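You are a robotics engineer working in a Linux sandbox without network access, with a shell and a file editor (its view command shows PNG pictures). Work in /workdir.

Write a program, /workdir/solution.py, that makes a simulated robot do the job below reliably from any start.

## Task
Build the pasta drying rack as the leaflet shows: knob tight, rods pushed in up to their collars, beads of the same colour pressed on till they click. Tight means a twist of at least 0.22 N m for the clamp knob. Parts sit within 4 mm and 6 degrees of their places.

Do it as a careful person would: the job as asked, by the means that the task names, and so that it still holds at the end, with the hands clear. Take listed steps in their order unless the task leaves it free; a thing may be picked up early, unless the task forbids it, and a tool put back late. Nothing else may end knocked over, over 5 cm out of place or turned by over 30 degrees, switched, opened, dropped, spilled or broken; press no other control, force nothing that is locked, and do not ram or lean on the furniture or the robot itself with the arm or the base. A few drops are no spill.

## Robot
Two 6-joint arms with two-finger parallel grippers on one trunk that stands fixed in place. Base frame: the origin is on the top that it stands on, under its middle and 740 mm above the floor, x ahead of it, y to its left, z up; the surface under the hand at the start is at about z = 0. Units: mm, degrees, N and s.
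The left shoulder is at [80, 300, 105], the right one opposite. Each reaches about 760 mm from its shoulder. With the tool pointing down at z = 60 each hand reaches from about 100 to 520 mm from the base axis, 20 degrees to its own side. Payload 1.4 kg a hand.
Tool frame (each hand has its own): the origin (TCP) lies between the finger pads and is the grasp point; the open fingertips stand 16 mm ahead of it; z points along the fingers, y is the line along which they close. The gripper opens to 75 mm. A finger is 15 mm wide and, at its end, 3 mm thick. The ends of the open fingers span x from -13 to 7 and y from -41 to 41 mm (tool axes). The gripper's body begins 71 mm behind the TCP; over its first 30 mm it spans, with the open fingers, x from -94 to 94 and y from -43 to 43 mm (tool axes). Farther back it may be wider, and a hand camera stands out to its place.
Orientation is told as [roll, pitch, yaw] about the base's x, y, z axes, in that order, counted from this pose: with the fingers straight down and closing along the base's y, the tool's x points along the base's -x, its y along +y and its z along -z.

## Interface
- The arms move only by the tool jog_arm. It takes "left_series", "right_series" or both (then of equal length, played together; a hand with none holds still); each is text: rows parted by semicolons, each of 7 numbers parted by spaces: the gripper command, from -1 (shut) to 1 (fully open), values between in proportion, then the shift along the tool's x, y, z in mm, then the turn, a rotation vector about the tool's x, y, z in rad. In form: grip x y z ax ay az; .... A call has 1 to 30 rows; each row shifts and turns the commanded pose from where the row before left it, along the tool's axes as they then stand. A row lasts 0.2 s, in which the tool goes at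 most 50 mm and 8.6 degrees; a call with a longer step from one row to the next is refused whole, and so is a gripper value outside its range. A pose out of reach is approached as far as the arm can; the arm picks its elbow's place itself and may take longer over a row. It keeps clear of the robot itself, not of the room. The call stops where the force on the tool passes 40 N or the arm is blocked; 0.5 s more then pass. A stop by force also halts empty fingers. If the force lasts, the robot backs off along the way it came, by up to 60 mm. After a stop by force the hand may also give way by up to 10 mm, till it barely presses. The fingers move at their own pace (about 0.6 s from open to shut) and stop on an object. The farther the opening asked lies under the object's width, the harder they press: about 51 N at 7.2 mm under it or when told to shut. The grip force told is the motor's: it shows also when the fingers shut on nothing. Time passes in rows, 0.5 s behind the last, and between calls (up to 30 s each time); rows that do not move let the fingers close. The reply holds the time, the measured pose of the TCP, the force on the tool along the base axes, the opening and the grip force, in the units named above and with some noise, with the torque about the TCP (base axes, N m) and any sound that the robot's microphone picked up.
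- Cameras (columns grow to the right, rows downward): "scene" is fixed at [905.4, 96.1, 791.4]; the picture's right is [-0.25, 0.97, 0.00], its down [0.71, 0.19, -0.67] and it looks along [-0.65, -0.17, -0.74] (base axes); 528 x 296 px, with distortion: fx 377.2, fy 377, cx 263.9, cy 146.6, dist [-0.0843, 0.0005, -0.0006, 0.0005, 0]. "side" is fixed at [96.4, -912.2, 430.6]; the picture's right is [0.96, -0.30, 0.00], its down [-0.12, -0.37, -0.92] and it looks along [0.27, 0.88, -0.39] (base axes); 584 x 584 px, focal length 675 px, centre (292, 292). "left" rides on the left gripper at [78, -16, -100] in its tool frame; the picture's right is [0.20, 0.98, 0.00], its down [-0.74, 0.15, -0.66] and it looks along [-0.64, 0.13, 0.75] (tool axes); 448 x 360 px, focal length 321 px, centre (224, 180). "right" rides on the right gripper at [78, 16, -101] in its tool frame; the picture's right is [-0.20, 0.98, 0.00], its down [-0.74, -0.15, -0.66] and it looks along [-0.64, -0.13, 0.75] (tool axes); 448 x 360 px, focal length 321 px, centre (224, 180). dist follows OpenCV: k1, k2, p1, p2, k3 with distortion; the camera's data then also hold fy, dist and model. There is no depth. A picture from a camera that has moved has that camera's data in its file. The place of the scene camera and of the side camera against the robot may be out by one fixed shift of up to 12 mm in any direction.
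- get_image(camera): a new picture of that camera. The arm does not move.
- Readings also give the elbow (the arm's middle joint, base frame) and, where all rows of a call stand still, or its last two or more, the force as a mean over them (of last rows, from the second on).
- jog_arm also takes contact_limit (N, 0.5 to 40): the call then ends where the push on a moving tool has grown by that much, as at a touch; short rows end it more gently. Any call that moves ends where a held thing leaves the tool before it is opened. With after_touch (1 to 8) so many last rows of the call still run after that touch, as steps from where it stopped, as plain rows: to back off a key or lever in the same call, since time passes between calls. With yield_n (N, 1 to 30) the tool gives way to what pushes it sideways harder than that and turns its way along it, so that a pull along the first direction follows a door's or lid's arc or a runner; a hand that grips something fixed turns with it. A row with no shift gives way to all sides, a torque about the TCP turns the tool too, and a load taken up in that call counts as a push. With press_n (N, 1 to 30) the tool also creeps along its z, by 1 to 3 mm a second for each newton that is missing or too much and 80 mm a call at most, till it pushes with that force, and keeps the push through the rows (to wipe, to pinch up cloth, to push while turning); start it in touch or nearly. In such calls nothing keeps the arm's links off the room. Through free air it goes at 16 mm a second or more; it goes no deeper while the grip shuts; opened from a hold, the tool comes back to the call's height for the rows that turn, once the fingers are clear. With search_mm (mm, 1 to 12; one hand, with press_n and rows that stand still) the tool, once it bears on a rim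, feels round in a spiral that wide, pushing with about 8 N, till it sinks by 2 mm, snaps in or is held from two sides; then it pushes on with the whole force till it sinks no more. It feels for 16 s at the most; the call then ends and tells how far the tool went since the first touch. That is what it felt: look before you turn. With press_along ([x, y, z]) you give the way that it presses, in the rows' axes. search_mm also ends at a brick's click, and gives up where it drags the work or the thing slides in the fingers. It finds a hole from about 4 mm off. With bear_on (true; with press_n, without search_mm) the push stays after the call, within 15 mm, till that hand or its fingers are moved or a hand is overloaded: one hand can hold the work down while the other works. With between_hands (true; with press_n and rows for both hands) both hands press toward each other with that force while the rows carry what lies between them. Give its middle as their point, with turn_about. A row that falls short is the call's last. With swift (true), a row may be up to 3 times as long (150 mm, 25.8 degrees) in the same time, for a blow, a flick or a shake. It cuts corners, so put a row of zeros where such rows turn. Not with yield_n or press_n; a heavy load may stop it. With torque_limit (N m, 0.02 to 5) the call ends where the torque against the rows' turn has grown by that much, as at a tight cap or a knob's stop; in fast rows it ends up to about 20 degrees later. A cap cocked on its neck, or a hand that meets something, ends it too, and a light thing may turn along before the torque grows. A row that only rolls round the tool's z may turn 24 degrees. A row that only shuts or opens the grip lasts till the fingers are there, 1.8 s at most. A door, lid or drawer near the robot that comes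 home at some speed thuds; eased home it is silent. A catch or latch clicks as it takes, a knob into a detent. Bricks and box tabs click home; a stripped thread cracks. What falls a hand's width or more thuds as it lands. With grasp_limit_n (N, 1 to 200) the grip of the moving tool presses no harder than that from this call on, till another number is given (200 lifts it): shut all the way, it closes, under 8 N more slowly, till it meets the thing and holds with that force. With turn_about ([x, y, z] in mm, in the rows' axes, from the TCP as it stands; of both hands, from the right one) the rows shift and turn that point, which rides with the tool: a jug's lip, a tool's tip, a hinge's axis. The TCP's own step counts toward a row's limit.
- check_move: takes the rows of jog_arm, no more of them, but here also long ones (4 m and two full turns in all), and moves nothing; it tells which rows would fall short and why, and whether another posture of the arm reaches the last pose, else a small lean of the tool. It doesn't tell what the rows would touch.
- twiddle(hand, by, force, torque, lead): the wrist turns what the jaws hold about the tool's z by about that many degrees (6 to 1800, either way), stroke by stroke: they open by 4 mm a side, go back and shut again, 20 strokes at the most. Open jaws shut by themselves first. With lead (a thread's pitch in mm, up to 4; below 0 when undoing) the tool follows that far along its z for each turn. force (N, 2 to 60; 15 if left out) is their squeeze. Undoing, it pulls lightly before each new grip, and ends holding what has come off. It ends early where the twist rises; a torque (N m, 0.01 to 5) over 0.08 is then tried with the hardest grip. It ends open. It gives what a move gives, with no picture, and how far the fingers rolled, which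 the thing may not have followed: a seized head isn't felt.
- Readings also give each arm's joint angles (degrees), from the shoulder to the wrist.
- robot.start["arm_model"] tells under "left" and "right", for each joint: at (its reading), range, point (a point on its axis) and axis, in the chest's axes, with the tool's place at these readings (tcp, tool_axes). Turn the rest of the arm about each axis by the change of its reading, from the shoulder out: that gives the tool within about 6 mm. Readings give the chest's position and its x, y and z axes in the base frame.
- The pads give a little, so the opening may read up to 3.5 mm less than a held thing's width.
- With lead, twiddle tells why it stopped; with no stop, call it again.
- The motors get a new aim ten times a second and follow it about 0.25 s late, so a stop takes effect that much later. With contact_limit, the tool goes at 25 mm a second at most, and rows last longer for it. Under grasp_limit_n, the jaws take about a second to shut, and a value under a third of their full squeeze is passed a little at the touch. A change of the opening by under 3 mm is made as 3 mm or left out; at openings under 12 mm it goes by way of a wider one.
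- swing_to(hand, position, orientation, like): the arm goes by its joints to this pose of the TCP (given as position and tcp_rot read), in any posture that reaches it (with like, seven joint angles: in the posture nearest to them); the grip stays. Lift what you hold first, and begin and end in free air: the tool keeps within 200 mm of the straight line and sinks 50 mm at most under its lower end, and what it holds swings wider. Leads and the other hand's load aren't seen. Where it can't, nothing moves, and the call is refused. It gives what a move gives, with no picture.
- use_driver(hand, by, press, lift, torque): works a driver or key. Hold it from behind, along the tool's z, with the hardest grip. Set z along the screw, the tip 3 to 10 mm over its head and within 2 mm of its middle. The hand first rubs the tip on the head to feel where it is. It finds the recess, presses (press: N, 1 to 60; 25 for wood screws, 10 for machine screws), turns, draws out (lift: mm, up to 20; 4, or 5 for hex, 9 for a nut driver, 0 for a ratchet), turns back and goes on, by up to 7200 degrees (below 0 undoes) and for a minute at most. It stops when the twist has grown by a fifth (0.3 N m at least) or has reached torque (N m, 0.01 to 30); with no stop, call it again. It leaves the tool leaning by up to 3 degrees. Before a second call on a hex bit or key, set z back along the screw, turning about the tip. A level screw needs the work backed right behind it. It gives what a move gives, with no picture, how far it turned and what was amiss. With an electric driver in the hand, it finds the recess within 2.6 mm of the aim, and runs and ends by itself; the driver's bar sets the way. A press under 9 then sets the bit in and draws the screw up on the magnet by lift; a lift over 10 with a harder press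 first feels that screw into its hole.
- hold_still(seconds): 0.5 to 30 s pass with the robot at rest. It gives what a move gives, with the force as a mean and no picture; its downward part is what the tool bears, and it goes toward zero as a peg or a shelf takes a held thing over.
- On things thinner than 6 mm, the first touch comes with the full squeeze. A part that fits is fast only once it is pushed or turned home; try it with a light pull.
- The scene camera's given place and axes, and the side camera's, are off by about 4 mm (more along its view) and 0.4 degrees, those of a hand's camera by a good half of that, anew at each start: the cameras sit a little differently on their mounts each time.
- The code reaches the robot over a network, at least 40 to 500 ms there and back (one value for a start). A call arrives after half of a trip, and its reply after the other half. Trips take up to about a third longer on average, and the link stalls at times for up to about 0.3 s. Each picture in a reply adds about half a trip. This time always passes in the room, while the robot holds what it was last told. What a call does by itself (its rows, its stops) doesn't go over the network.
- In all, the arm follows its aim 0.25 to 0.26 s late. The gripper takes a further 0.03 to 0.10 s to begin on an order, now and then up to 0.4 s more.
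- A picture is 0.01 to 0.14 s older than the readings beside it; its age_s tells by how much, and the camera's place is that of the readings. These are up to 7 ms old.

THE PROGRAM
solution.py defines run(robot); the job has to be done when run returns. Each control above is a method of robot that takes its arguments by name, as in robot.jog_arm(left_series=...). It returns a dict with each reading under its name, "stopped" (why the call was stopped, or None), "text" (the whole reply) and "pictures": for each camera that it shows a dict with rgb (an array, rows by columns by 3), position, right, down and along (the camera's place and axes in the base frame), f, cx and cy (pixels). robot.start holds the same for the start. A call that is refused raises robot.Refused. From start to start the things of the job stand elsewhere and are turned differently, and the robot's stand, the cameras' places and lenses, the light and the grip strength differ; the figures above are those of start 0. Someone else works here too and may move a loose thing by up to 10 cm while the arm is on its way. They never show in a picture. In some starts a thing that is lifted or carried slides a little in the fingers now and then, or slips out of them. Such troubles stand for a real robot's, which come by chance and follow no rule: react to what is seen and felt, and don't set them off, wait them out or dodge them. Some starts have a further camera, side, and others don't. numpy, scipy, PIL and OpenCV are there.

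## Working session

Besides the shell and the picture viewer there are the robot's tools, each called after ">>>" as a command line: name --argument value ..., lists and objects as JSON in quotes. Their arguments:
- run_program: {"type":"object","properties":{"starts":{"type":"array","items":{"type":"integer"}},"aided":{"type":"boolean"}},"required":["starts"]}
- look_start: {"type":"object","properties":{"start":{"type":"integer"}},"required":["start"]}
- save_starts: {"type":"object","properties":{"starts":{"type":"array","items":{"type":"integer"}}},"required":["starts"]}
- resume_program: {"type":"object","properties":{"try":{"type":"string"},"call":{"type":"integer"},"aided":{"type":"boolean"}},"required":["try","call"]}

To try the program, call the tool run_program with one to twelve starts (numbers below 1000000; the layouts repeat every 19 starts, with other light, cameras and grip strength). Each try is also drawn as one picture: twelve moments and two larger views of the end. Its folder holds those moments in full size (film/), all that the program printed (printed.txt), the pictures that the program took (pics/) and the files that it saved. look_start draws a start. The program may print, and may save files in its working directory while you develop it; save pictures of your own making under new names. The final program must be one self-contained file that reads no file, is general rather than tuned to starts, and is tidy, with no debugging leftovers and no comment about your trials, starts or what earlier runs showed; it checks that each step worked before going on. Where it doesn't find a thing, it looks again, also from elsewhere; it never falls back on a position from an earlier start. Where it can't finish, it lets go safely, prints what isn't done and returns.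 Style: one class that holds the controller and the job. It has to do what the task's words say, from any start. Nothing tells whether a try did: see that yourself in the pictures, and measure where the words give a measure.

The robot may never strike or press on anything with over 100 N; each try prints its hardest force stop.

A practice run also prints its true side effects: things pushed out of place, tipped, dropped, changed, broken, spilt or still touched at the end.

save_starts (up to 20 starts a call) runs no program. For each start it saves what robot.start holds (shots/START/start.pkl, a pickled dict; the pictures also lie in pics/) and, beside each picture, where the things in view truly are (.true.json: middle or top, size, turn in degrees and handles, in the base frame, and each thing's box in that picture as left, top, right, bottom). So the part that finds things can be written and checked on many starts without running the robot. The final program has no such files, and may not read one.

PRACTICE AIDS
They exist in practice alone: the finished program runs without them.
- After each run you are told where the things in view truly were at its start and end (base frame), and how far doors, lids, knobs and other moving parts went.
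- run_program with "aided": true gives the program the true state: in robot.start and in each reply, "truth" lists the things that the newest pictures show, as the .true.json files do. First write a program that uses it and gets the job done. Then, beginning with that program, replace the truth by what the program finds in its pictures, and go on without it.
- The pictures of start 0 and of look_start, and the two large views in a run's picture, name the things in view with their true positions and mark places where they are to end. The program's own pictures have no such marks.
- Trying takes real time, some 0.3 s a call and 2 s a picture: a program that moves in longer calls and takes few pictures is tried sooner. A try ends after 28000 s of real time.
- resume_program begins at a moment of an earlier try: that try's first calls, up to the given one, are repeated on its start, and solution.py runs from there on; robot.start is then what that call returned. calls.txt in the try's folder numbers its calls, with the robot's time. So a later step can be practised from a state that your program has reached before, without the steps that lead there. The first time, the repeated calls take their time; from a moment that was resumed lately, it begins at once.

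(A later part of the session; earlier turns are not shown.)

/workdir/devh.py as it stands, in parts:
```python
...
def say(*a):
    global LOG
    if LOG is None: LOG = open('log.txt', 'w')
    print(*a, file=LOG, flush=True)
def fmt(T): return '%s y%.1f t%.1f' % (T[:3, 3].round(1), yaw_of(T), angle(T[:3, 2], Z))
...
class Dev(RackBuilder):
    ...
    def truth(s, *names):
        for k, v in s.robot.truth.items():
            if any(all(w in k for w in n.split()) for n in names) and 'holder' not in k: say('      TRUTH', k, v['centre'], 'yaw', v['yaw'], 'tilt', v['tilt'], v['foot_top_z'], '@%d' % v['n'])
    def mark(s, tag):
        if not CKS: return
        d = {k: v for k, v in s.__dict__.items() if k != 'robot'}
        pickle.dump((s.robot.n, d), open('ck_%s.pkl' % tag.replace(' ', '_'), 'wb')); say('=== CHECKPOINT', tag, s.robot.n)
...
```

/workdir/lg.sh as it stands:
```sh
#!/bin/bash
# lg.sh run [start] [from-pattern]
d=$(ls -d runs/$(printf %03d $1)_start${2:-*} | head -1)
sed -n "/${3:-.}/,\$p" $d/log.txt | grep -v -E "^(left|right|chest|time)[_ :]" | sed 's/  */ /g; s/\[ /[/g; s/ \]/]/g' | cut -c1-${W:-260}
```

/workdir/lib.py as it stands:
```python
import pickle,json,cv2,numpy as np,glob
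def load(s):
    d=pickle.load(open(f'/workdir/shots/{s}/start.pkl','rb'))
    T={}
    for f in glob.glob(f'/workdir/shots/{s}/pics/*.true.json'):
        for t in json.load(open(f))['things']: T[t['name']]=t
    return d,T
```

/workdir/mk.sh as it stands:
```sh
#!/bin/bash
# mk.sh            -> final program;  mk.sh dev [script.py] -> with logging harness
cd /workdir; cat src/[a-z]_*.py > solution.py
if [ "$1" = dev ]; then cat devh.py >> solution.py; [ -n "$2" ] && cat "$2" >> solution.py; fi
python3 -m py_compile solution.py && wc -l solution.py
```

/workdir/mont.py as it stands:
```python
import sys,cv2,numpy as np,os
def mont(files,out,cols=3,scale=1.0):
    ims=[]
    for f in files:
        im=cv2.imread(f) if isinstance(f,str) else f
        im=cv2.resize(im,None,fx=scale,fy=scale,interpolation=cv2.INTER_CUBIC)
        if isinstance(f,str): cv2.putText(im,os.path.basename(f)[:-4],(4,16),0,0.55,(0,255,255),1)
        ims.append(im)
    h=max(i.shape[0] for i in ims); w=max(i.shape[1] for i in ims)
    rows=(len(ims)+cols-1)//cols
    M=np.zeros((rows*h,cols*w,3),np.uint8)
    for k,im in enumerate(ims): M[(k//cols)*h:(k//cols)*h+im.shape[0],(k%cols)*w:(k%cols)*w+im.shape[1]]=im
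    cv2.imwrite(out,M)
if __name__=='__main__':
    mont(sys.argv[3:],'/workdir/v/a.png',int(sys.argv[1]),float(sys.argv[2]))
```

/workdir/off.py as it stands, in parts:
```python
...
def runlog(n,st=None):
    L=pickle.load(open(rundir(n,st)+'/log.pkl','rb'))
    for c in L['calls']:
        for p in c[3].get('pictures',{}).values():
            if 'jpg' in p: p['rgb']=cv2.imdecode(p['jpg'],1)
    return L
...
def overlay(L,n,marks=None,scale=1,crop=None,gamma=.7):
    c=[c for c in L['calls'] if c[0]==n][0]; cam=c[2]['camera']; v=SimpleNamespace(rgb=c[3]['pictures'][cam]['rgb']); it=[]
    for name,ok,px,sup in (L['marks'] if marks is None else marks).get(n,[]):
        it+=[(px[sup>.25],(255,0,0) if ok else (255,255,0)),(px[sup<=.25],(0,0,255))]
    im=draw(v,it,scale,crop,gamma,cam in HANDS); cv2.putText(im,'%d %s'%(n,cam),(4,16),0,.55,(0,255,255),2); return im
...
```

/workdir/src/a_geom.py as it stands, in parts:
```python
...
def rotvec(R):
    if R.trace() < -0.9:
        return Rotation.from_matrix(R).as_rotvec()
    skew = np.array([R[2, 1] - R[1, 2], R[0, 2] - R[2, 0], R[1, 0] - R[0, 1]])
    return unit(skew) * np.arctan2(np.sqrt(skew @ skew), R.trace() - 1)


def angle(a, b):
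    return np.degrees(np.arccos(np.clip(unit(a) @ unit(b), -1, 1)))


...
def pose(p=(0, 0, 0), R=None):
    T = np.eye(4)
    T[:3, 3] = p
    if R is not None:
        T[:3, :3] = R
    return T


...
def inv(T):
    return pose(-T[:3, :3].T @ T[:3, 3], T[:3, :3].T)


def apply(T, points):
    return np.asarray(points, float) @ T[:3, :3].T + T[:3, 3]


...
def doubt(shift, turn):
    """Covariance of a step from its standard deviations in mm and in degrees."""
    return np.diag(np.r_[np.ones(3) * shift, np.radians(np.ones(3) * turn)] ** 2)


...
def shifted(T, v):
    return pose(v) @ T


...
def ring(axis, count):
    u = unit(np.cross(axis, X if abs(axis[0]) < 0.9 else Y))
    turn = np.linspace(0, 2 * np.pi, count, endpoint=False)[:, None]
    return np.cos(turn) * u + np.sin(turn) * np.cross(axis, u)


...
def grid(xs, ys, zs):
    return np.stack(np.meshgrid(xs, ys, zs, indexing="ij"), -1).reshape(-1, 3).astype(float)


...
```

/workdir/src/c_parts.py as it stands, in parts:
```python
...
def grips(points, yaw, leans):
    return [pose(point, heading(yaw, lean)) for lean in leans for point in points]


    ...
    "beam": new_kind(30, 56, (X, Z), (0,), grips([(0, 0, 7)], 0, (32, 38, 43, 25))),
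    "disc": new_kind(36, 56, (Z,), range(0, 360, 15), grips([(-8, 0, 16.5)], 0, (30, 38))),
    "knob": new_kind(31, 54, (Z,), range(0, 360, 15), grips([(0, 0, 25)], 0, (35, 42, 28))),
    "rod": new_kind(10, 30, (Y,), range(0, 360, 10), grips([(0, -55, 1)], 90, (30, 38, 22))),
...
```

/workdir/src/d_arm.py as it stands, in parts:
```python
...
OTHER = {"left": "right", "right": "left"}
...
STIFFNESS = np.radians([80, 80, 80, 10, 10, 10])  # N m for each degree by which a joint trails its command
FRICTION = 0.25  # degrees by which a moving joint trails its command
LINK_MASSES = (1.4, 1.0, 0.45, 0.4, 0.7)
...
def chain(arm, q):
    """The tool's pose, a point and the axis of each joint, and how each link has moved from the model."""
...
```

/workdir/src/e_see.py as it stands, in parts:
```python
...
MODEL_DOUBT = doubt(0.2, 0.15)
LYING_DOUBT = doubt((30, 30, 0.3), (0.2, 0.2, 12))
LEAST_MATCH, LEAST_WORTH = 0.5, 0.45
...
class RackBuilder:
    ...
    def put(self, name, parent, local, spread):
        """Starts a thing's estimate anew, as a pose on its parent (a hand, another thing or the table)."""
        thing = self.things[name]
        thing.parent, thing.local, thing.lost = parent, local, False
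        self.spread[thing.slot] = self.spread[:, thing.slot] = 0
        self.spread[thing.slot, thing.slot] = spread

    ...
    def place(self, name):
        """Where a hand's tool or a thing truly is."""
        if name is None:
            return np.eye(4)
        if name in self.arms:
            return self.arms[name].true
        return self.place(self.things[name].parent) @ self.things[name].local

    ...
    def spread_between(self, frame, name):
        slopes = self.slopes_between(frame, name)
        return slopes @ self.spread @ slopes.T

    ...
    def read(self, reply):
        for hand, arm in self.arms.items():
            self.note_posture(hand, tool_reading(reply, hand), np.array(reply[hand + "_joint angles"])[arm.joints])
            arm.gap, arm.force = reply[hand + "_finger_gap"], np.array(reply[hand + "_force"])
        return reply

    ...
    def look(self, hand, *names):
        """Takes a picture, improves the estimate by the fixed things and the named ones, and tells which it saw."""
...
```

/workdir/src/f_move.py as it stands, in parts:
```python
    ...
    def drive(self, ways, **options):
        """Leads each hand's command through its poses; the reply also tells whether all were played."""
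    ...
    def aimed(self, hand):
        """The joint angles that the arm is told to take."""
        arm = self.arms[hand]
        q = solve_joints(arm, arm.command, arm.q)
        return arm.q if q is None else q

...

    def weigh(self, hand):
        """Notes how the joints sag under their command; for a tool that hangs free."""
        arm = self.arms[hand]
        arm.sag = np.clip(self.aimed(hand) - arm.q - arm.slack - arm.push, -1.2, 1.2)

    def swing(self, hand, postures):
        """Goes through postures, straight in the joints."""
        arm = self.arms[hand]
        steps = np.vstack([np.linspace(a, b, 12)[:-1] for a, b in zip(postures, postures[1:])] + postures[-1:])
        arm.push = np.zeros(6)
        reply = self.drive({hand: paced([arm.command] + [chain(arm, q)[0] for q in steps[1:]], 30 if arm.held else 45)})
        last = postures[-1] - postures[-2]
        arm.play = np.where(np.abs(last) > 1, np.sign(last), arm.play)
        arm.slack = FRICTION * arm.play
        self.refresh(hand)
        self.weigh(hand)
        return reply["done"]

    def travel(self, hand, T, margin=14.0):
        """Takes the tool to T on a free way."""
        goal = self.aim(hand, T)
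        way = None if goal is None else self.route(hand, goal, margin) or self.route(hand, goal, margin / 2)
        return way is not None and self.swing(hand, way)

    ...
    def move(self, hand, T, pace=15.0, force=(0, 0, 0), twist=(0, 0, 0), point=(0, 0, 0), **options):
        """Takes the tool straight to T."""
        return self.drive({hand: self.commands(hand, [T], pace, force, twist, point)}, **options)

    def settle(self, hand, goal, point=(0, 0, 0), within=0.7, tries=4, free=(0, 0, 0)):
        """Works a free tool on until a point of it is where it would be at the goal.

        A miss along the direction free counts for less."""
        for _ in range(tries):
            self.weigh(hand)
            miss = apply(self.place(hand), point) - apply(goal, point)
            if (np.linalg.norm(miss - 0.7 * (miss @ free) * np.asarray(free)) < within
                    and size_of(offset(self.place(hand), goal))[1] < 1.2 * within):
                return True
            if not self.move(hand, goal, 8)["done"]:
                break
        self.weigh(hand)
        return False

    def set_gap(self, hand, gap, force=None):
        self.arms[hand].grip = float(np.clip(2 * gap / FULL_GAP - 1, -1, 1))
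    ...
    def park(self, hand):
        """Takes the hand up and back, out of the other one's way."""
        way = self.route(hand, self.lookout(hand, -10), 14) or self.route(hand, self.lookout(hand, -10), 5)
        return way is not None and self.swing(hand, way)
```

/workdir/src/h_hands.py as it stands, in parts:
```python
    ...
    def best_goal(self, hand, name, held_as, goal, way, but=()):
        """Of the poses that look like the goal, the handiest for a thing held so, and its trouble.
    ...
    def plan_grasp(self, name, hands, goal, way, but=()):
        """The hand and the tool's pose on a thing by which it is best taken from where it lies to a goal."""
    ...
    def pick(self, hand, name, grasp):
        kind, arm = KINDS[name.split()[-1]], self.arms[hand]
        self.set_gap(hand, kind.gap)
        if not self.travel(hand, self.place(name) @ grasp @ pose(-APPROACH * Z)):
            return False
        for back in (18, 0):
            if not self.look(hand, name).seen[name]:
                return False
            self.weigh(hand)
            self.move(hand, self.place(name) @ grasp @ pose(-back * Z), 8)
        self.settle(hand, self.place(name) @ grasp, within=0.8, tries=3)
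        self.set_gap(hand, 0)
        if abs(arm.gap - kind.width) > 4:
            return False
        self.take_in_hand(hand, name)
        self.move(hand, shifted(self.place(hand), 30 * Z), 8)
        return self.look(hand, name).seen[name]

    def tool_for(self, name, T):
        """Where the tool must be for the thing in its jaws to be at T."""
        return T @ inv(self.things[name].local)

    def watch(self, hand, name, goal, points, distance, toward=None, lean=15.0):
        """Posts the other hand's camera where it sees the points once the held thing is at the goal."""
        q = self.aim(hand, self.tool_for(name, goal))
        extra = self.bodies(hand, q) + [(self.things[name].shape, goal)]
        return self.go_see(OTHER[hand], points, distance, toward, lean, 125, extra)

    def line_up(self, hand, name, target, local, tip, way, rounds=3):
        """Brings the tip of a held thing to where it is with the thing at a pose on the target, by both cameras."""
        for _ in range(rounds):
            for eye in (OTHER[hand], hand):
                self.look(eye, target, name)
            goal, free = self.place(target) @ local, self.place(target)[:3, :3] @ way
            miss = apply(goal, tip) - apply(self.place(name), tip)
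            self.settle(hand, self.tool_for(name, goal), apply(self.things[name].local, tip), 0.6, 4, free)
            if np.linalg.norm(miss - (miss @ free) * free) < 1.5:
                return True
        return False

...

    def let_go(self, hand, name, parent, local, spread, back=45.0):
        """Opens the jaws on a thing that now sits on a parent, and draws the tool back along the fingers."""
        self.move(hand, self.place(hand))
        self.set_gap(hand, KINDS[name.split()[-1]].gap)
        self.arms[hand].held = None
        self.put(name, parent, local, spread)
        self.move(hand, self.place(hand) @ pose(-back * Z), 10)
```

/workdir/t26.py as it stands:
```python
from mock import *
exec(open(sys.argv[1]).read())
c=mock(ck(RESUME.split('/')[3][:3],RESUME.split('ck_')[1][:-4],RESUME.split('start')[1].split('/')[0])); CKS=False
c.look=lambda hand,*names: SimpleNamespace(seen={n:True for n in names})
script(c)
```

```bash
cd /workdir && ./lg.sh 19 | grep PECK;  ./lg.sh 19 | head -40 | cut -c1-110
```

```text
PECK 0 -4.0 [0.3 -3.11 27.13] [0.82 -2.86 17.15]
PECK 0 -3.5 [0.06 -3.41 27.94] [0.97 -3.29 15.68]
PECK 0 -3.0 [-0.06 -2.65 26.9] [1. -2.21 16.77]
PECK 0 -2.5 [-0.97 -2.95 26.79] [0.73 -1.77 15.93]
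PECK 0 -2.0 [0.03 -2.07 26.04] [0.1 -1.63 16.65]
PECK 0 -1.5 [-0.13 -2.27 26.42] [0.74 0.27 24.18]
PECK 0 -1.0 [-0.61 -1.33 27.38] [0.45 -0.45 16.94]
PECK 0 -0.5 [0.11 -0.33 26.48] [-0.19 -0.39 16.98]
PECK 0 0.0 [-0.3 0.2 26.37] [-0.39 -1.09 15.87]
PECK -2.5 -2 [-2.23 -2.17 27.63] [0.45 -0.21 23.71]
PECK -2 -2 [-1.7 -1.98 26.78] [1.47 0.99 23.62]
PECK -1.5 -2 [-1.17 -3.41 26.66] [-0.55 -1.58 18.1]
PECK -1 -2 [-2.09 -4.22 24.43] [-0.68 -0.41 23.74]
PECK 1 -2 [0.98 -1.39 27.76] [1.04 -1.51 17.98]
PECK 1.5 -2 [1.13 -1.64 27.12] [1.34 -2.15 15.99]
PECK 2 -2 [0.79 -1.43 26.76] [2.13 -1.75 16.34]
PECK 2.5 -2 [1.37 -2.62 27.36] [4.47 -0.51 24.36]
PECK 3 -2 [2.3 -2.21 26.47] [4.06 -0.78 24.06]
#86 t149 r 3r d[0.7 -2.2 0.1] at[315.3 -36.4 185.7] dq[-0.4 -0.8 0. -0.4 -0.4 -0.6] F[-0.1 1.2 -1.2] M[0.07, 0
#87 t150 r 1r d[1. -3.3 -1.9] at[316.3 -39.7 183.7] dq[-0.1 -0.7 0.2 -0.7 -0.3 -0.5] F[0.8 1.6 0.5] M[-0.04, 0
#88 t151 r 1r d[-0.7 0.2 1.] at[315.6 -39.5 184.7] dq[0.3 -0.5 -0.5 -0.2 0.1 -0.] F[0.9 0.3 -1.5] M[-0.02, 0.0
#89 t152 r 1r d[-0.3 0.2 0.] at[315.3 -39.3 184.7] dq[0.3 0.1 -0.6 -0.2 0.1 -0.] F[-1.9 -2.6 -4.8] M[0.04, -0.
#90 t153 r 1r d[0.3 1.8 0.3] at[315.6 -37.5 185.] dq[0.3 -0.3 -0.2 -0.5 0.1 -0.] F[-0.4 -0.8 -1.5] M[0.02, 0.0
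#91 t155 r 6r d[0.4 0.2 -10.] at[316. -37.3 175.] dq[0. -0.7 0.4 -0.7 0.2 0.1] F[1.9 1.8 0.] M[-0.01, 0.01, 0.
PECK 0 -4.0 [0.3 -3.11 27.13] [0.82 -2.86 17.15]
#92 t156 r 4r d[-0.5 -1.6 11.4] at[315.5 -38.9 186.4] dq[-0.1 -0.2 -0.2 -0.4 0.3 -0.1] F[-0.3 -1. -1.3] M[0.04
#93 t157 r 2r d[0.3 0.7 -0.6] at[315.8 -38.2 185.8] dq[-0.1 -0.2 -0.2 -0.4 -0. -0.1] F[-0.3 -1.2 -2.1] M[0.04,
#94 t158 r 1r d[-0.4 0.4 -0.] at[315.4 -37.8 185.8] dq[0.1 0. -0.2 -0.3 0. 0.] F[0.5 1.5 0.1] M[0.0, -0.02, -0
#95 t160 r 6r d[0.8 0.1 -12.3] at[316.3 -37.7 173.6] dq[0. -0.6 0.3 -0.7 0.2 0.2] F[0.8 2. -0.1] M[0.04, 0.01,
PECK 0 -3.5 [0.06 -3.41 27.94] [0.97 -3.29 15.68]
#96 t162 r 5r d[-1.7 -0. 10.5] at[314.5 -37.7 184.] dq[0.2 0.1 -0.5 -0.1 -0.1 -0.2] F[-0.4 -1.1 -1.7] M[-0.02,
#97 t163 r 1r d[0.2 0. 0.2] at[314.8 -37.7 184.2] dq[0.2 0.2 -0.6 -0. -0. 0.1] F[0.3 0.2 -0.5] M[0.0, 0.0, -0.
#98 t164 r 1r d[0.4 0.6 0.6] at[315.2 -37.1 184.8] dq[0. 0.2 -0.6 -0. -0.1 -0.] F[-1.3 -0.9 -1.7] M[0.06, -0.0
#99 t166 r 6r d[1. 0.5 -10.1] at[316.2 -36.6 174.6] dq[-0.1 -0.7 0.4 -0.9 -0. -0.] F[1.1 1.4 0.1] M[-0.05, 0.0
PECK 0 -3.0 [-0.06 -2.65 26.9] [1. -2.21 16.77]
#100 t168 r 5r d[-0.4 -2. 9.6] at[315.8 -38.6 184.3] dq[-0.1 -0.2 -0.7 -0.1 0.3 0.] F[-1.5 -2.3 -3.3] M[0.05, 
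#101 t169 r 2r d[0.1 0. -0.1] at[315.8 -38.6 184.2] dq[0.3 0.3 -0.8 -0. 0.5 0.3] F[-0.8 -0.7 -2.1] M[0.02, 0.0
#102 t170 r 1r d[0.2 1.7 1.6] at[316.1 -36.9 185.8] dq[0.3 0.1 -0.4 -0.3 0.4 0.1] F[-0.3 -2. -2.7] M[0.02, 0.0
#103 t171 r 1r d[-0.2 1.1 -1.] at[315.9 -35.8 184.7] dq[0.2 -0.5 -0. -0.5 -0. -0.2] F[1.9 3.2 1.5] M[-0.05, 0.
#104 t172 r 1r d[-1.2 -1.4 -0.4] at[314.7 -37.2 184.3] dq[0.1 -0.5 -0. -0.1 0. 0.1] F[0.2 0.2 -1.6] M[0.0, -0.
#105 t173 r 1r d[-0.4 -0.3 0.3] at[314.4 -37.5 184.7] dq[0.1 -0.4 -0.2 -0.8 0.2 0.] F[-0.6 0.5 -1.5] M[-0.06, 
#106 t175 r 6r d[1.5 1.3 -10.9] at[315.8 -36.2 173.8] dq[-0. -0.6 0.2 -0.9 0.4 -0.1] F[2.2 3.1 1.4] M[-0.04, 0
PECK 0 -2.5 [-0.97 -2.95 26.79] [0.73 -1.77 15.93]
#107 t176 r 5r d[0.2 -1.1 11.2] at[316.1 -37.3 185.] dq[0. 0.2 -0.7 -0. 0.1 -0.1] F[-0.3 -0.6 -2.] M[0.04, 0.0
#108 t178 r 2r d[0.3 1.1 1.2] at[316.3 -36.2 186.2] dq[0.2 0. -0.4 -0.2 0. 0.2] F[-0.9 -0.6 -1.7] M[0.01, 0.0,
#109 t178 r 1r d[-1.1 -0.3 -2.3] at[315.2 -36.5 183.9] dq[0.1 -0.1 -0. -0.2 -0. 0.3] F[-1.4 -1.7 -1.6] M[0.03,
#110 t180 r 6r d[-0. 0.3 -9.4] at[315.2 -36.2 174.5] dq[0.2 -0.3 -0.1 -0.6 -0. 0.] F[2.1 3.5 0.4] M[-0.03, 0.0
PECK 0 -2.0 [0.03 -2.07 26.04] [0.1 -1.63 16.65]
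#111 t182 r 5r d[2.2 -2.2 10.9] at[317.3 -38.4 185.4] dq[0.2 -0.1 -0.4 -0.2 0. -0.2] F[-2.2 -3.2 -4.3] M[0.03,
#112 t184 r 3r d[-0.6 -0.1 0.9] at[316.7 -38.5 186.3] dq[0.3 0. -0.3 -0.5 0.1 -0.1] F[0.5 -0.2 -0.8] M[0.0, 0.
#113 t185 r 2r d[-2.4 3.8 -1.1] at[314.3 -34.7 185.3] dq[0. -0. 0.3 -1. -0.3 0.1] F[1.7 1.6 1.7] M[0.0, -0.03,
#114 t186 r 1r d[0.8 -0.2 -1.4] at[315.1 -35. 183.9] dq[-0.1 -0.2 0. -0.7 0.1 0.1] F[0.8 1.2 -0.8] M[-0.03, 0.
#115 t187 r 1r d[0.7 -2.5 0.2] at[315.8 -37.5 184.1] dq[0.1 -0.3 -0.6 -0.2 0.1 0.1] F[0.1 -1.1 -2.3] M[0.04, 0
#116 t188 r 2r d[-0.7 0.7 0.2] at[315.1 -36.7 184.3] dq[0.1 -0.3 -0.7 -0.5 -0.6 -0.4] F[0.1 0.9 -0.5] M[-0.03,
#117 t190 r 6r d[0.4 2.5 -2.3] at[315.5 -34.2 182.] dq[0. 0.2 0.7 -0.9 -0.2 -0.1] F[1.2 2.6 4.2] M[-0.12, 0.09
PECK 0 -1.5 [-0.13 -2.27 26.42] [0.74 0.27 24.18]
#118 t191 r 4r d[0.3 -1.7 4.6] at[315.9 -35.9 186.7] dq[-0.1 0.2 -0.7 0. 0.1 0.1] F[-1.1 -2.3 -2.] M[-0.02, 0.
#119 t192 r 2r d[-0. 0.5 0.4] at[315.8 -35.4 187.1] dq[0.3 0.3 -0.6 -0.1 0.3 0.2] F[-1.8 0.3 -1.8] M[0.01, 0.0
```

```bash
cd /workdir && cat > ex12.py <<'E'
RESUME='/workdir/runs/018_start5/ck_beam_over.pkl'
def script(c):
    h='right'; a=c.arms[h]; c.move(h,shifted(c.place(h),45*Z)); q0=c.aimed(h); p0=a.q
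    for d in [.15*i for i in (*range(1,10),*range(8,-10,-1),*range(-8,1))]+[1,0,-1,0,.6,0,-.6,0]:
        c.drive({h:[chain(a,q0+d*np.array([1,1,1,1,1,1]))[0]]}); say('Q %5.2f'%d,(a.q-q0).round(2))
E
./mk.sh dev ex12.py
```

```text
1521 solution.py
```

>>> resume_program --try "018_start5" --call 85 --aided true

```text
start 5: the program ran to its end; ended at 192 s after 45 calls; force stops 0; side effects: pr beam is still touched; picture: runs/020_start5/film.png
truly, at the start (base frame, mm): pasta rack base middle [312.0, -37.0, 15.0], turned -83.0 degrees; pasta rack post middle [413.0, 276.0, 95.0], turned -90.0 degrees; pasta rack beam middle [332.0, 112.0, 29.0], turned -90.0 degrees; clamp disc middle [358.0, 276.0, 22.0], turned -90.0 degrees; red drying rod middle [316.0, -284.0, 29.0], turned 2.0 degrees; yellow drying rod middle [366.0, -283.0, 29.0], turned 2.0 degrees; green drying rod middle [416.0, -281.0, 29.0], turned 2.0 degrees; blue drying rod middle [266.0, -286.0, 29.0], turned 2.0 degrees; clamp knob middle [349.0, 204.0, 31.0], turned -55.0 degrees; red end bead middle [248.0, 202.0, 26.0], turned 159.0 degrees; yellow end bead middle [303.0, 202.0, 26.0], turned 159.0 degrees; green end bead middle [248.0, 277.0, 26.0], turned 159.0 degrees; blue end bead middle [303.0, 277.0, 26.0], turned 159.0 degrees; rod holder middle [340.0, -284.0, 15.0], turned -88.0 degrees; pasta rack parts holder middle [332.0, 192.0, 9.0], turned -90.0 degrees; pasta drying rack leaflet middle [565.0, -40.0, 133.0], turned -90.0 degrees
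truly, at the end (base frame, mm): pasta rack base middle [312.0, -37.0, 15.0], turned -83.0 degrees; pasta rack post middle [312.0, -37.0, 99.0], turned -84.0 degrees; pasta rack beam middle [311.0, -35.0, 230.0], turned -82.0 degrees; clamp disc middle [358.0, 276.0, 22.0], turned -90.0 degrees; red drying rod middle [316.0, -284.0, 29.0], turned 2.0 degrees; yellow drying rod middle [366.0, -283.0, 29.0], turned 2.0 degrees; green drying rod middle [416.0, -281.0, 29.0], turned 2.0 degrees; blue drying rod middle [266.0, -286.0, 29.0], turned 2.0 degrees; clamp knob middle [349.0, 204.0, 31.0], turned -55.0 degrees; red end bead middle [248.0, 202.0, 26.0], turned 159.0 degrees; yellow end bead middle [303.0, 202.0, 26.0], turned 159.0 degrees; green end bead middle [248.0, 277.0, 26.0], turned 159.0 degrees; blue end bead middle [303.0, 277.0, 26.0], turned 159.0 degrees; pasta rack parts holder middle [332.0, 192.0, 9.0], turned -90.0 degrees; pasta drying rack leaflet middle [565.0, -40.0, 133.0], turned -90.0 degrees; rod holder middle [340.0, -284.0, 15.0], turned -88.0 degrees
calls 130 pics 0 cpu 1
```

```bash
cd /workdir && grep "^Q" runs/020_start5/log.txt
```

```text
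Q  0.15 [-0.02  0.22  0.45  0.11 -0.15 -0.18]
Q  0.30 [0.21 0.27 0.59 0.12 0.11 0.26]
Q  0.45 [0.24 0.66 0.51 0.73 0.07 0.27]
Q  0.60 [0.51 0.68 0.7  0.78 0.37 0.66]
Q  0.75 [0.47 0.96 0.59 0.95 0.28 0.66]
Q  0.90 [0.72 0.93 0.85 0.92 0.53 0.61]
Q  1.05 [0.86 1.25 1.27 1.43 0.7  0.97]
Q  1.20 [1.02 1.34 1.16 1.51 0.76 1.14]
Q  1.35 [1.23 1.58 1.38 1.7  1.04 1.19]
Q  1.20 [1.1  1.53 1.45 1.61 0.96 1.14]
Q  1.05 [0.86 1.49 1.42 1.45 0.85 1.02]
Q  0.90 [0.93 1.58 0.64 1.6  0.85 1.16]
Q  0.75 [0.76 1.6  0.53 1.52 0.67 1.05]
Q  0.60 [0.69 1.35 0.48 1.27 0.67 0.98]
Q  0.45 [0.45 1.37 0.27 1.29 0.46 0.79]
Q  0.30 [0.37 1.14 0.01 1.2  0.27 0.61]
Q  0.15 [ 0.35  0.91 -0.01  0.76  0.26  0.53]
Q  0.00 [0.03 0.78 0.03 0.74 0.13 0.38]
Q -0.15 [-0.09  0.6  -0.22  0.63 -0.04  0.09]
Q -0.30 [-0.26  0.45 -0.38  0.52 -0.21 -0.02]
Q -0.45 [-0.3  -0.22 -0.13 -0.03 -0.21  0.02]
Q -0.60 [-0.51 -0.13 -0.49  0.11 -0.38 -0.2 ]
Q -0.75 [-0.65 -0.24 -0.41 -0.14 -0.6  -0.67]
Q -0.90 [-0.83 -0.46 -0.7  -0.51 -0.83 -0.79]
Q -1.05 [-0.98 -0.52 -0.66 -0.37 -0.88 -0.87]
Q -1.20 [-1.14 -0.77 -0.74 -0.82 -0.97 -0.87]
Q -1.35 [-1.15 -0.87 -1.26 -0.52 -1.05 -0.92]
Q -1.20 [-1.15 -0.92 -1.15 -0.58 -1.05 -0.91]
Q -1.05 [-1.16 -0.93 -0.83 -0.63 -1.06 -0.91]
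Q -0.90 [-0.95 -0.81 -0.81 -0.59 -1.   -0.92]
Q -0.75 [-0.93 -0.81 -0.34 -0.66 -1.03 -0.92]
Q -0.60 [-0.77 -0.69 -0.4  -0.31 -0.84 -0.64]
Q -0.45 [-0.79 -0.55 -0.1  -0.38 -0.89 -0.7 ]
Q -0.30 [-0.48 -0.45  0.   -0.34 -0.54 -0.26]
Q -0.15 [-0.36 -0.07 -0.09  0.03 -0.58 -0.26]
Q  0.00 [-0.29 -0.1   0.24 -0.01 -0.6  -0.28]
Q  1.00 [0.78 0.91 0.81 1.1  0.49 0.86]
Q  0.00 [ 0.08  0.79 -0.01  0.87  0.09  0.29]
Q -1.00 [-1.07 -0.41 -0.89 -0.38 -1.03 -0.9 ]
Q  0.00 [-0.4  -0.06 -0.19  0.35 -0.47 -0.31]
Q  0.60 [ 0.28  0.69  0.33  0.87 -0.1   0.38]
Q  0.00 [ 0.06  0.68  0.22  0.58 -0.12  0.14]
Q -0.60 [-0.45  0.18 -0.48  0.16 -0.44 -0.27]
Q  0.00 [-0.06  0.1  -0.28  0.46 -0.25 -0.13]
```

```bash
cd /workdir && python3 - <<'E'
p='src/d_arm.py'; s=open(p).read()
s=s.replace("FRICTION = 0.25 ","FRICTION = 0.2 ")
open(p,'w').write(s)
p='src/c_parts.py'; s=open(p).read()
s=s.replace("(-8, 0, 16.5)","(-8, 0, 18.8)").replace("grips([(0, 0, 25)], 0, (35, 42, 28))","grips([(-4, 0, 25)], 0, (35, 42, 28))")
open(p,'w').write(s)
p='src/e_see.py'; s=open(p).read()
s=s.replace("LYING_DOUBT = doubt((30, 30, 0.3), (0.2, 0.2, 12))","LYING_DOUBT = doubt((30, 30, 0.3), (0.1, 0.1, 12))")
open(p,'w').write(s)
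p='src/f_move.py'; s=open(p).read()
a=s.index("    def weigh("); b=s.index("    def swing(")
s=s[:a]+'''    def weigh(self, hand, share=0.6):
        """Notes how the joints sag under their command; for a tool that hangs free."""
        arm = self.arms[hand]
        arm.sag = arm.sag + share * (np.clip(self.aimed(hand) - arm.q - arm.slack - arm.push, -1.2, 1.2) - arm.sag)

'''+s[b:]
s=s.replace("within=0.7, tries=4, free","within=1.0, tries=3, free")
s=s.replace("""                break
        self.weigh(hand)
        return False
""","""                break
        return False
""")
open(p,'w').write(s)
p='src/h_hands.py'; s=open(p).read()
a=s.index("    def line_up("); b=s.index("    def let_go(")
s=s[:a]+'''    def enter(self, hand, name, target, local, tip, way, depth, probe=7.0):
        """Finds the way in for a held thing whose tip meets the target a depth before its seat at local.

        way is the direction in the target's axes. Each miss makes the places around it less likely."""
        def go(back, aside, pace):
            self.move(hand, self.tool_for(name, self.place(target) @ shifted(local, aside - back * way)), pace)

        def off():
            return apply(inv(self.place(target)) @ self.place(name), tip) - apply(local, tip)

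        across = ring(way, 4)[:2]
        cells = grid(*[np.arange(-6, 6.1, 0.5)] * 2, 0)[:, :2]
        catches = np.exp(-(np.linalg.norm(cells[:, None] - cells, axis=2) / 1.6) ** 2)
        odds = np.ones(len(cells))
        for attempt in range(14):
            if attempt % 3 == 0:
                self.look_both(hand, target, name)
                self.weigh(hand)
            slopes = across @ local[:3, :3] @ np.c_[np.eye(3), np.cross(np.eye(3), tip).T]
            spread = slopes @ self.spread_between(target, name) @ slopes.T + 0.8 ** 2 * np.eye(2)
            prior = (1 + (cells @ np.linalg.inv(spread) * cells).sum(1) / 4) ** -3
            aside = cells[(catches @ (odds * prior)).argmax()] @ across
            for _ in range(3):
                go(depth + 3.5, aside, 4)
                self.weigh(hand)
                if np.linalg.norm(across @ (off() - aside)) < 1.2:
                    break
            start = off()
            go(depth - probe, aside, 3)
            if off() @ way > probe / 2 - depth:
                return True
            odds *= 1 - 0.8 * np.exp(-(np.linalg.norm(cells - across @ (start + off()) / 2, axis=1) / 1.4) ** 2)
            go(depth + 9, aside, 5)
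        return False

    def look_both(self, hand, *names):
        return [self.look(eye, *names) for eye in (OTHER[hand], hand)]

'''+s[b:]
s=s.replace("self.settle(hand, self.place(name) @ grasp, within=0.8, tries=3)","self.settle(hand, self.place(name) @ grasp, within=1.3)")
open(p,'w').write(s)
E
cat > ex10.py <<'E'
RESUME='/workdir/runs/012_start5/ck_post_done.pkl'
def st(c,ref,h='left'):
    a=c.arms[h]; say('     off',(c.place(h)-ref)[:3,3],np.degrees(rotvec(c.place(h)[:3,:3]@ref[:3,:3].T)))
def mount(c,name,target,seat,depth,tip,over,see,hands=('left','right'),go=True):
    way=[(0,0,0),(0,0,depth+5),(0,0,over+8)]
    hand,grasp=c.plan_grasp(name,list(hands),c.place(target)@seat,way,[target,'beam','disc'])
    say('grasp',hand,grasp[:3,3],angle(grasp[:3,2],-Z))
    c.park(OTHER[hand])
    ok=c.pick(hand,name,grasp); say('picked',ok); c.mark(name+'_up')
    assert ok
    cost,goal=c.best_goal(hand,name,c.things[name].local,c.place(target)@seat,way,[target,'beam','disc'])
    local=inv(c.place(target))@goal
    assert c.travel(hand,c.tool_for(name,shifted(c.place(target)@local,(over+12)*Z)))
    say('watch',c.watch(hand,name,shifted(goal,(depth+5)*Z),apply(c.place(target),see),230,70 if hand=='left' else -70,35))
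    if over>depth:
        c.look_both(hand,target,name)
        c.move(hand,c.tool_for(name,shifted(c.place(target)@local,(depth+10)*Z)),6)
    c.mark(name+'_over')
    if not go: return hand,local
    assert c.enter(hand,name,target,local,tip,-Z,depth); c.truth(name,target)
    goal=c.tool_for(name,c.place(target)@local); st(c,goal,hand)
    c.move(hand,goal,5); st(c,goal,hand)
    c.move(hand,goal,force=-5*Z); st(c,goal,hand)
    c.look_both(hand,target,name)
    say('rel',fmt(inv(c.place(target))@c.place(name))); c.truth(name,target)
    c.mark(name+'_in')
    return hand,local
def script(c):
    c.put('post','base',pose((0,0,8)),doubt((.4,.4,.2),(.1,.1,1)))
    for name,target,z,depth,tip,over,see in (
        ('beam','post',144.5,24,(0,0,-13),50,[(0,0,150),(0,0,175)]),('disc','post',157.5,23.5,(0,0,0),23.5,[(0,0,165),(0,0,190)])):
        hand,local=mount(c,name,target,pose((0,0,z)),depth,tip,over,see)
        c.let_go(hand,name,target,local,doubt((.5,.5,1),(.1,.1,1)))
        c.look_both(hand,*{'base','post',name})
        say('rel',fmt(inv(c.place(target))@c.place(name))); c.truth(name,target); c.mark(name+'_done')
    hand,local=mount(c,'knob','post',pose((0,0,181)),0,(0,0,0),0,[(0,0,175),(0,0,195)],go=False)
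    c.look_both(hand,'post','beam','disc','knob'); c.mark('knob_seen')
E
./mk.sh dev ex10.py; python3 t26.py ex10.py | cut -c1-150 | grep -v "^#"
```

```text
1565 solution.py
grasp right [0. 0. 7.] 32.0
picked True
watch True
     off [-0.2   0.28 17.09] [0.06 0.01 0.09]
     off [-0.08  0.17  0.12] [ 0.   -0.04  0.1 ]
     off [ -8.69  -8.39 -15.67] [-3.26  3.15  0.23]
rel [-10.   -7.6 128.9] y0.1 t4.5
rel [  0.    0.  144.5] y0.0 t0.0
grasp left [-8.   0.  18.8] 38.00000000000001
picked True
watch True
     off [ 0.28  0.32 17.03] [-0.08 -0.16  0.1 ]
     off [1.78 1.51 0.53] [-0.12 -0.11  0.32]
     off [ -8.27  12.72 -23.05] [4.79 3.73 0.14]
rel [ -7.6  15.3 133.6] y-59.9 t6.1
rel [  0.    0.  157.5] y-60.0 t0.0
grasp left [-3.86  1.04 25.  ] 35.0
picked True
watch True
```

>>> resume_program --try "012_start5" --call 65 --aided true

```text
start 5: the program ran to its end; ended at 206 s after 59 calls; force stops 0; side effects: none; picture: runs/021_start5/film.png
truly, at the start (base frame, mm): pasta rack base middle [312.0, -37.0, 15.0], turned -83.0 degrees; pasta rack post middle [413.0, 276.0, 95.0], turned -90.0 degrees; pasta rack beam middle [332.0, 112.0, 29.0], turned -90.0 degrees; clamp disc middle [358.0, 276.0, 22.0], turned -90.0 degrees; red drying rod middle [316.0, -284.0, 29.0], turned 2.0 degrees; yellow drying rod middle [366.0, -283.0, 29.0], turned 2.0 degrees; green drying rod middle [416.0, -281.0, 29.0], turned 2.0 degrees; blue drying rod middle [266.0, -286.0, 29.0], turned 2.0 degrees; clamp knob middle [349.0, 204.0, 31.0], turned -55.0 degrees; red end bead middle [248.0, 202.0, 26.0], turned 159.0 degrees; yellow end bead middle [303.0, 202.0, 26.0], turned 159.0 degrees; green end bead middle [248.0, 277.0, 26.0],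 turned 159.0 degrees; blue end bead middle [303.0, 277.0, 26.0], turned 159.0 degrees; rod holder middle [340.0, -284.0, 15.0], turned -88.0 degrees; pasta rack parts holder middle [332.0, 192.0, 9.0], turned -90.0 degrees; pasta drying rack leaflet middle [565.0, -40.0, 133.0], turned -90.0 degrees
truly, at the end (base frame, mm): pasta rack base middle [312.0, -37.0, 15.0], turned -83.0 degrees; pasta rack post middle [312.0, -37.0, 99.0], turned -83.0 degrees; pasta rack beam middle [312.0, -37.0, 151.0], turned -82.0 degrees; clamp disc middle [312.0, -37.0, 170.0], turned -142.0 degrees; red drying rod middle [316.0, -284.0, 29.0], turned 2.0 degrees; yellow drying rod middle [366.0, -283.0, 29.0], turned 2.0 degrees; green drying rod middle [416.0, -281.0, 29.0], turned 2.0 degrees; blue drying rod middle [266.0, -286.0, 29.0], turned 2.0 degrees; clamp knob middle [349.0, 204.0, 31.0], turned -55.0 degrees; red end bead middle [248.0, 202.0, 26.0], turned 159.0 degrees; yellow end bead middle [303.0, 202.0, 26.0], turned 159.0 degrees; green end bead middle [248.0, 277.0, 26.0], turned 159.0 degrees; blue end bead middle [303.0, 277.0, 26.0], turned 159.0 degrees; pasta rack parts holder middle [332.0, 192.0, 9.0], turned -90.0 degrees; rod holder middle [340.0, -284.0, 15.0], turned -88.0 degrees; pasta drying rack leaflet middle [565.0, -40.0, 133.0], turned -90.0 degrees
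Traceback (most recent call last):
  File "solution.py", line 1524, in run
    try: script(c)
         ~~~~~~^^^
  File "solution.py", line 1564, in script
    hand,local=mount(c,'knob','post',pose((0,0,181)),0,(0,0,0),0,[(0,0,175),(0,0,195)],go=False)
               ~~~~~^^^^^^^^^^^^^^^^^^^^^^^^^^^^^^^^^^^^^^^^^^^^^^^^^^^^^^^^^^^^^^^^^^^^^^^^^^^^
  File "solution.py", line 1538, in mount
    assert ok
           ^^
AssertionError

calls 124 pics 21 cpu 8
```

```bash
cd /workdir && W=150 ./lg.sh 21 5 "CHECKPOINT beam_over" | sed 's/ F\[.*M\[[^]]*\]//' | grep -v -E "holder|tray"
```

```text
=== CHECKPOINT beam_over 80
#81 t142 PIC left
 post True m0.78 n165 d[-0.6 1. 0.3] [-0.4 0.1 0.4] -> [313.3 -35.9 8.4] y8.4 t0.2
 beam True m0.83 n147 d[0.1 0.4 0.] [0.1 0.1 0.] -> [313.1 -37.2 184.] y8.1 t0.6
#82 t142 PIC right
 beam True m0.50 n211 d[-0.5 0.1 -0.] [-0.2 -0.1 0.] -> [312.6 -37. 183.7] y8.4 t0.7
#83 t144 r 3r d[1.1 0.5 -3.4] at[315.9 -36.3 186.8] dq[0. -0.7 0.3 -0.8 0.2 -0.2] g29.7 
#84 t146 r 6r d[-0. 0.2 -10.6] at[315.9 -36.1 176.2] dq[0.1 -0.7 0.3 -0.8 0. -0.2] g29.7 
 TRUTH pasta rack post [313.0, -37.0, 99.0] yaw -83.0 tilt 0 [8.0, 189.0] @84
 TRUTH pasta rack beam [312.0, -37.0, 169.0] yaw -82.0 tilt 0 [156.0, 182.0] @84
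 off [0.06 -0.22 16.86] [-0.09 0.06 -0.04]
#85 t148 r 6r d[0. -0. -17.] at[315.9 -36.1 159.3] dq[0.1 -0.7 0.3 -0.8 -0.1 -0.3] g29.7 
 off [0.09 -0.23 -0.13] [-0.1 0.06 -0.11]
#86 t149 r 2r d[-0.7 -0.1 -1.6] at[315.2 -36.2 157.7] dq[0.2 0.6 1.1 1.5 -0.8 -0.2] g29.7 
 off [-0.58 -0.32 -1.71] [-0.2 0.14 -0.03]
#87 t149 PIC left
 post True m0.86 n47 d[-0.2 0.7 0.1] [-0.3 -0.1 0.6] -> [313.2 -35.8 8.3] y8.6 t0.2
 beam True m0.82 n211 d[0.9 -0.4 0.8] [-0.1 -0.1 -0.1] -> [313.7 -36.1 151.8] y8.3 t0.2
#88 t149 PIC right
 post True m0.80 n46 d[0.2 -0. -0.6] [0.2 0.1 -0.] -> [313.3 -35.8 8.2] y8.6 t0.2
 beam True m0.54 n158 d[-0.4 0.1 -0.] [-0.1 0. 0.] -> [313.5 -36.3 151.6] y8.5 t0.3
rel [-0.1 -0.2 143.4] y-0.1 t0.3
 TRUTH pasta rack post [312.0, -37.0, 99.0] yaw -83.0 tilt 0 [8.0, 189.0] @88
 TRUTH pasta rack beam [312.0, -37.0, 151.0] yaw -82.0 tilt 0 [138.0, 164.0] @88
=== CHECKPOINT beam_in 88
#89 t151 r 2r d[0.5 0.2 0.7] at[316.2 -35.9 158.9] dq[0.4 -0.2 0.3 -0.6 -0.2 0.2] g29.7 
#90 t152 r 1r d[0.3 2. 0.1] at[316.5 -33.9 159.] dq[0.2 -0.1 0.1 -0. -0.4 0.1] g55.4 
#91 t155 r 7r d[-23.9 -2.7 38.5] at[292.6 -36.6 197.5] dq[0.2 -0.3 -0.4 0.3 -0. 0.2] g55.4 
#92 t155 PIC left
 beam True m0.84 n191 d[0.9 -0.5 -0.9] [-0.1 0.2 -0.2] -> [314.2 -36.1 151.9] y8.5 t0.2
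 post True m0.81 n74 d[-0.5 0.4 -0.] [-0.3 0.2 0.4] -> [313.3 -35.8 8.2] y8.7 t0.2
#93 t155 PIC right
 beam True m0.62 n188 d[0.6 -1. -0.6] [0.1 -0. 0.1] -> [314.4 -36.6 151.8] y8.5 t0.3
 post True m0.85 n46 d[-0.1 -0. 0.4] [0.1 -0.1 0.] -> [313.4 -36. 8.2] y8.7 t0.3
rel [0.4 -0.4 143.5] y-0.1 t0.0
 TRUTH pasta rack post [313.0, -37.0, 99.0] yaw -83.0 tilt 0 [8.0, 189.0] @93
 TRUTH pasta rack beam [312.0, -37.0, 151.0] yaw -82.0 tilt 0 [138.0, 164.0] @93
=== CHECKPOINT beam_done 93
grasp left [-8. 0. 18.8] 38.00000000000001
#94 t160 r 10r d[-42.7 -298. 8.2] at[249.4 -334.3 205.9] dq[-0.3 -0.3 0.4 0.3 -0.2 -0.4] g55.4 
#95 t161 l 1r d[-0. 0. -0.] at[274.7 58.1 192.7] dq[0.1 0.1 -0.1 -0.2 -0.1 0.] g56.4 
#96 t164 l 12r d[46.7 216.6 -119.2] at[321.4 274.7 73.5] dq[-0.2 -0.1 -0.2 0.4 0.2 0.3] g56.4 
#97 t164 PIC left
 disc True m0.75 n91 d[1.1 0.4 -0.2] [-0. 0.2 0.] -> [359.9 277.3 15.9] y0.0 t0.0
#98 t166 l 6r d[20. 2.5 -23.4] at[341.2 277.3 50.] dq[0.1 0.2 0. 0. 0.3 0.] g56.4 
#99 t166 PIC left
 disc True m0.70 n92 d[0.8 0.2 -0.1] [0. 0.2 0.] -> [360. 277.4 15.9] y0.0 t0.0
#100 t169 l 5r d[11.6 0.3 -14.8] at[352.2 277.8 34.8] dq[0.1 0.1 0.1 -0.1 0.5 0.1] g56.4 
#101 t170 l 1r d[0.6 0.8 -0.1] at[352.8 278.6 34.7] dq[-0.1 0.1 -0.1 0.3 0. -0.1] g37.0 
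#102 t172 l 6r d[-1.4 -0.9 27.7] at[351.4 277.7 62.4] dq[0.1 -0.2 -0.7 0.6 0.3 0.2] g37.0 
#103 t172 PIC left
 disc True m0.74 n104 d[-2. -0.3 1.1] [0. 0.6 -0.1] -> [357.9 278. 44.3] y-0.0 t0.8
picked True
=== CHECKPOINT disc_up 103
#104 t177 l 17r d[-41.8 -306.2 158.9] at[309.8 -28.3 221.3] dq[0.2 0.8 -0.7 0.2 0.1 0.] g37.0 
#105 t181 r 16r d[44.7 197. 20.1] at[293.8 -137.5 225.9] dq[0.1 -0. 0.2 -0.2 -0.5 -0.4] g55.4 
watch True
=== CHECKPOINT disc_over 105
#106 t181 PIC right
 post True m0.75 n79 d[0.4 0.2 -0.3] [-0.1 0.1 0.2] -> [313.5 -36. 8.2] y8.7 t0.3
 disc True m0.64 n79 d[0. -0.2 -1.] [0.5 0.2 -0.] -> [313.7 -33.5 202.5] y-51.2 t0.0
#107 t181 PIC left
 post True m0.78 n46 d[0. -0.2 0.1] [0. 0.2 -0.] -> [313.4 -36.1 8.3] y8.7 t0.3
 disc True m0.81 n104 d[-0.9 -0.5 0.4] [-0.2 0. -0.1] -> [313.6 -34.1 202.6] y-51.2 t0.1
#108 t184 l 5r d[-0. -4.1 -9.7] at[309.5 -32.8 211.] dq[-0.1 0.8 -0.6 0.4 -0.1 0.2] g37.0 
#109 t185 l 2r d[-0.6 1.2 -1.8] at[308.9 -31.6 209.2] dq[-0.3 0.6 -1. 0.6 -0.1 -0.1] g37.0 
#110 t186 l 2r d[2.2 2. 2.5] at[311.1 -29.6 211.7] dq[-0.1 0.3 -0.5 0.1 0.1 0.] g37.0 
#111 t188 l 6r d[-0.2 -1.9 -13.7] at[310.9 -31.5 198.] dq[0.1 -0.1 -0.4 -0.1 0.1 -0.1] g37.0 
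 TRUTH pasta rack post [313.0, -37.0, 99.0] yaw -83.0 tilt 0 [8.0, 189.0] @111
 TRUTH clamp disc [313.0, -38.0, 185.0] yaw -141.0 tilt 0 [179.0, 191.0] @111
 off [0.78 -0.5 14.08] [0.17 0.31 0.4]
#112 t190 l 5r d[-1.6 -0.6 -14.8] at[309.3 -32.1 183.1] dq[0.1 0.2 -0.5 0.2 -0.2 -0.2] g37.0 
 off [-0.78 -1.09 -0.76] [-0.1 -0. -0.01]
#113 t191 l 3r d[-1.2 1. -0.9] at[308.1 -31.1 182.2] dq[-0.2 1.6 0.5 3.4 -0. -0.1] g37.0 
 off [-1.98 -0.08 -1.7] [0.18 0.39 -0.21]
#114 t191 PIC right
 post True m0.81 n65 d[0.1 0.3 -0.3] [-0.2 -0.1 0.3] -> [313.4 -36. 8.3] y8.8 t0.3
 disc True m0.63 n54 d[1.5 0.6 -0.4] [0.2 0. 0.1] -> [313. -37. 163.7] y-51.4 t0.6
#115 t191 PIC left
 post True m0.72 n56 d[-0.2 -0.2 -0.6] [0.1 -0. 0.] -> [313.4 -36.1 8.2] y8.8 t0.3
 disc True m0.76 n73 d[-0.1 -0.1 0.2] [-0.2 -0.1 -0.] -> [313.5 -36.6 163.8] y-51.3 t0.7
rel [-0.6 -0.2 155.6] y-60.1 t0.4
 TRUTH pasta rack post [312.0, -37.0, 99.0] yaw -83.0 tilt 0 [8.0, 189.0] @115
 TRUTH clamp disc [311.0, -37.0, 170.0] yaw -142.0 tilt 0 [164.0, 176.0] @115
=== CHECKPOINT disc_in 115
#116 t193 l 2r d[0.2 -0.5 0.7] at[309.2 -31.3 182.9] dq[-0.3 0.7 -0.6 0.5 -0.2 -0.1] g37.0 
#117 t194 l 1r d[0.1 -0.2 0.1] at[309.3 -31.5 183.] dq[-0.3 0.6 -0.5 0.4 -0.2 -0.1] g55.8 
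#118 t197 l 7r d[-16.8 20.5 32.7] at[292.5 -10.9 215.7] dq[0.2 -0.3 -0.5 0.3 0.4 0.4] g55.8 
#119 t197 PIC right
 disc True m0.66 n86 d[-0.2 -0.7 -1.3] [0.1 -0.1 0.] -> [313.7 -36.3 164.6] y-51.2 t0.3
 post True m0.81 n63 d[0.2 0.2 -0.2] [-0.1 0.1 0.1] -> [313.4 -36.1 8.2] y8.8 t0.3
#120 t197 PIC left
 disc True m0.74 n93 d[-0.5 0.5 0.4] [-0.4 0.2 0.] -> [313.8 -36.1 164.6] y-51.2 t0.3
 post True m0.83 n42 d[-0.2 -0.6 -0.1] [-0. 0.4 -0.1] -> [313.3 -36.1 8.2] y8.8 t0.3
rel [-0.2 0.3 156.3] y-60.0 t0.0
 TRUTH pasta rack post [312.0, -37.0, 99.0] yaw -83.0 tilt 0 [8.0, 189.0] @120
 TRUTH clamp disc [312.0, -37.0, 170.0] yaw -142.0 tilt 0 [164.0, 176.0] @120
=== CHECKPOINT disc_done 120
grasp left [-3.86 1.04 25.] 35.0
#121 t202 r 16r d[-46.7 -197.1 -21.3] at[247.2 -333.6 204.3] dq[-0.1 -0.3 0.1 0.1 0.2 0.1] g55.4 
#122 t203 l 1r d[0. -0.1 0.3] at[292.2 -11.3 216.3] dq[0.1 -0.2 -0.5 0.3 0.4 0.4] g55.8 
#123 t206 l 9r d[25.3 222. -135.] at[317.5 210.6 81.3] dq[-0.4 0.2 -0.3 0.2 -0. 0.1] g55.8 
#124 t206 PIC left
 knob False m0.50 n114 d[-0. -0.2 0.] [-0. 0.1 -0.] -> [350.5 204.3 15.9] y0.0 t0.0
picked False
=== CHECKPOINT knob_up 124
Traceback (most recent call last):
 File "solution.py", line 1524, in run
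 try: script(c)
 ~~~~~~^^^
 File "solution.py", line 1564, in script
 hand,local=mount(c,'knob','post',pose((0,0,181)),0,(0,0,0),0,[(0,0,175),(0,0,195)],go=False)
 ~~~~~^^^^^^^^^^^^^^^^^^^^^^^^^^^^^^^^^^^^^^^^^^^^^^^^^^^^^^^^^^^^^^^^^^^^^^^^^^^^
 File "solution.py", line 1538, in mount
 assert ok
 ^^
AssertionError
```

```bash
cd /workdir && cat > cr.py <<'E'
# cr.py run start cols scale n:x,y,w,h ...   (x,y in the picture as stored; 'n:name' centres on a tracked thing)
from off import *
L=runlog(sys.argv[1],sys.argv[2]); ims=[]
for a in sys.argv[5:]:
    n,r=a.split(':'); n=int(n); r=r.split(',')
    if r[0][0].isalpha():
        px=[m[2] for m in L['marks'][n] if m[0]==r[0].replace('_',' ')][-1]; r=[*((px.min(0)+px.max(0))/2),*r[1:]]
    crop=[float(x) for x in r]
    for m in ([{},None] if os.environ.get('BOTH') else [{} if os.environ.get('RAW') else None]): ims.append(overlay(L,n,m,float(sys.argv[4]),crop,float(os.environ.get('G',.7))))
mont(ims,'v/a.png',int(sys.argv[3]))
E
BOTH=1 G=.5 python3 cr.py 21 5 2 4 124:knob,150,120
```

```text
(no output)
```

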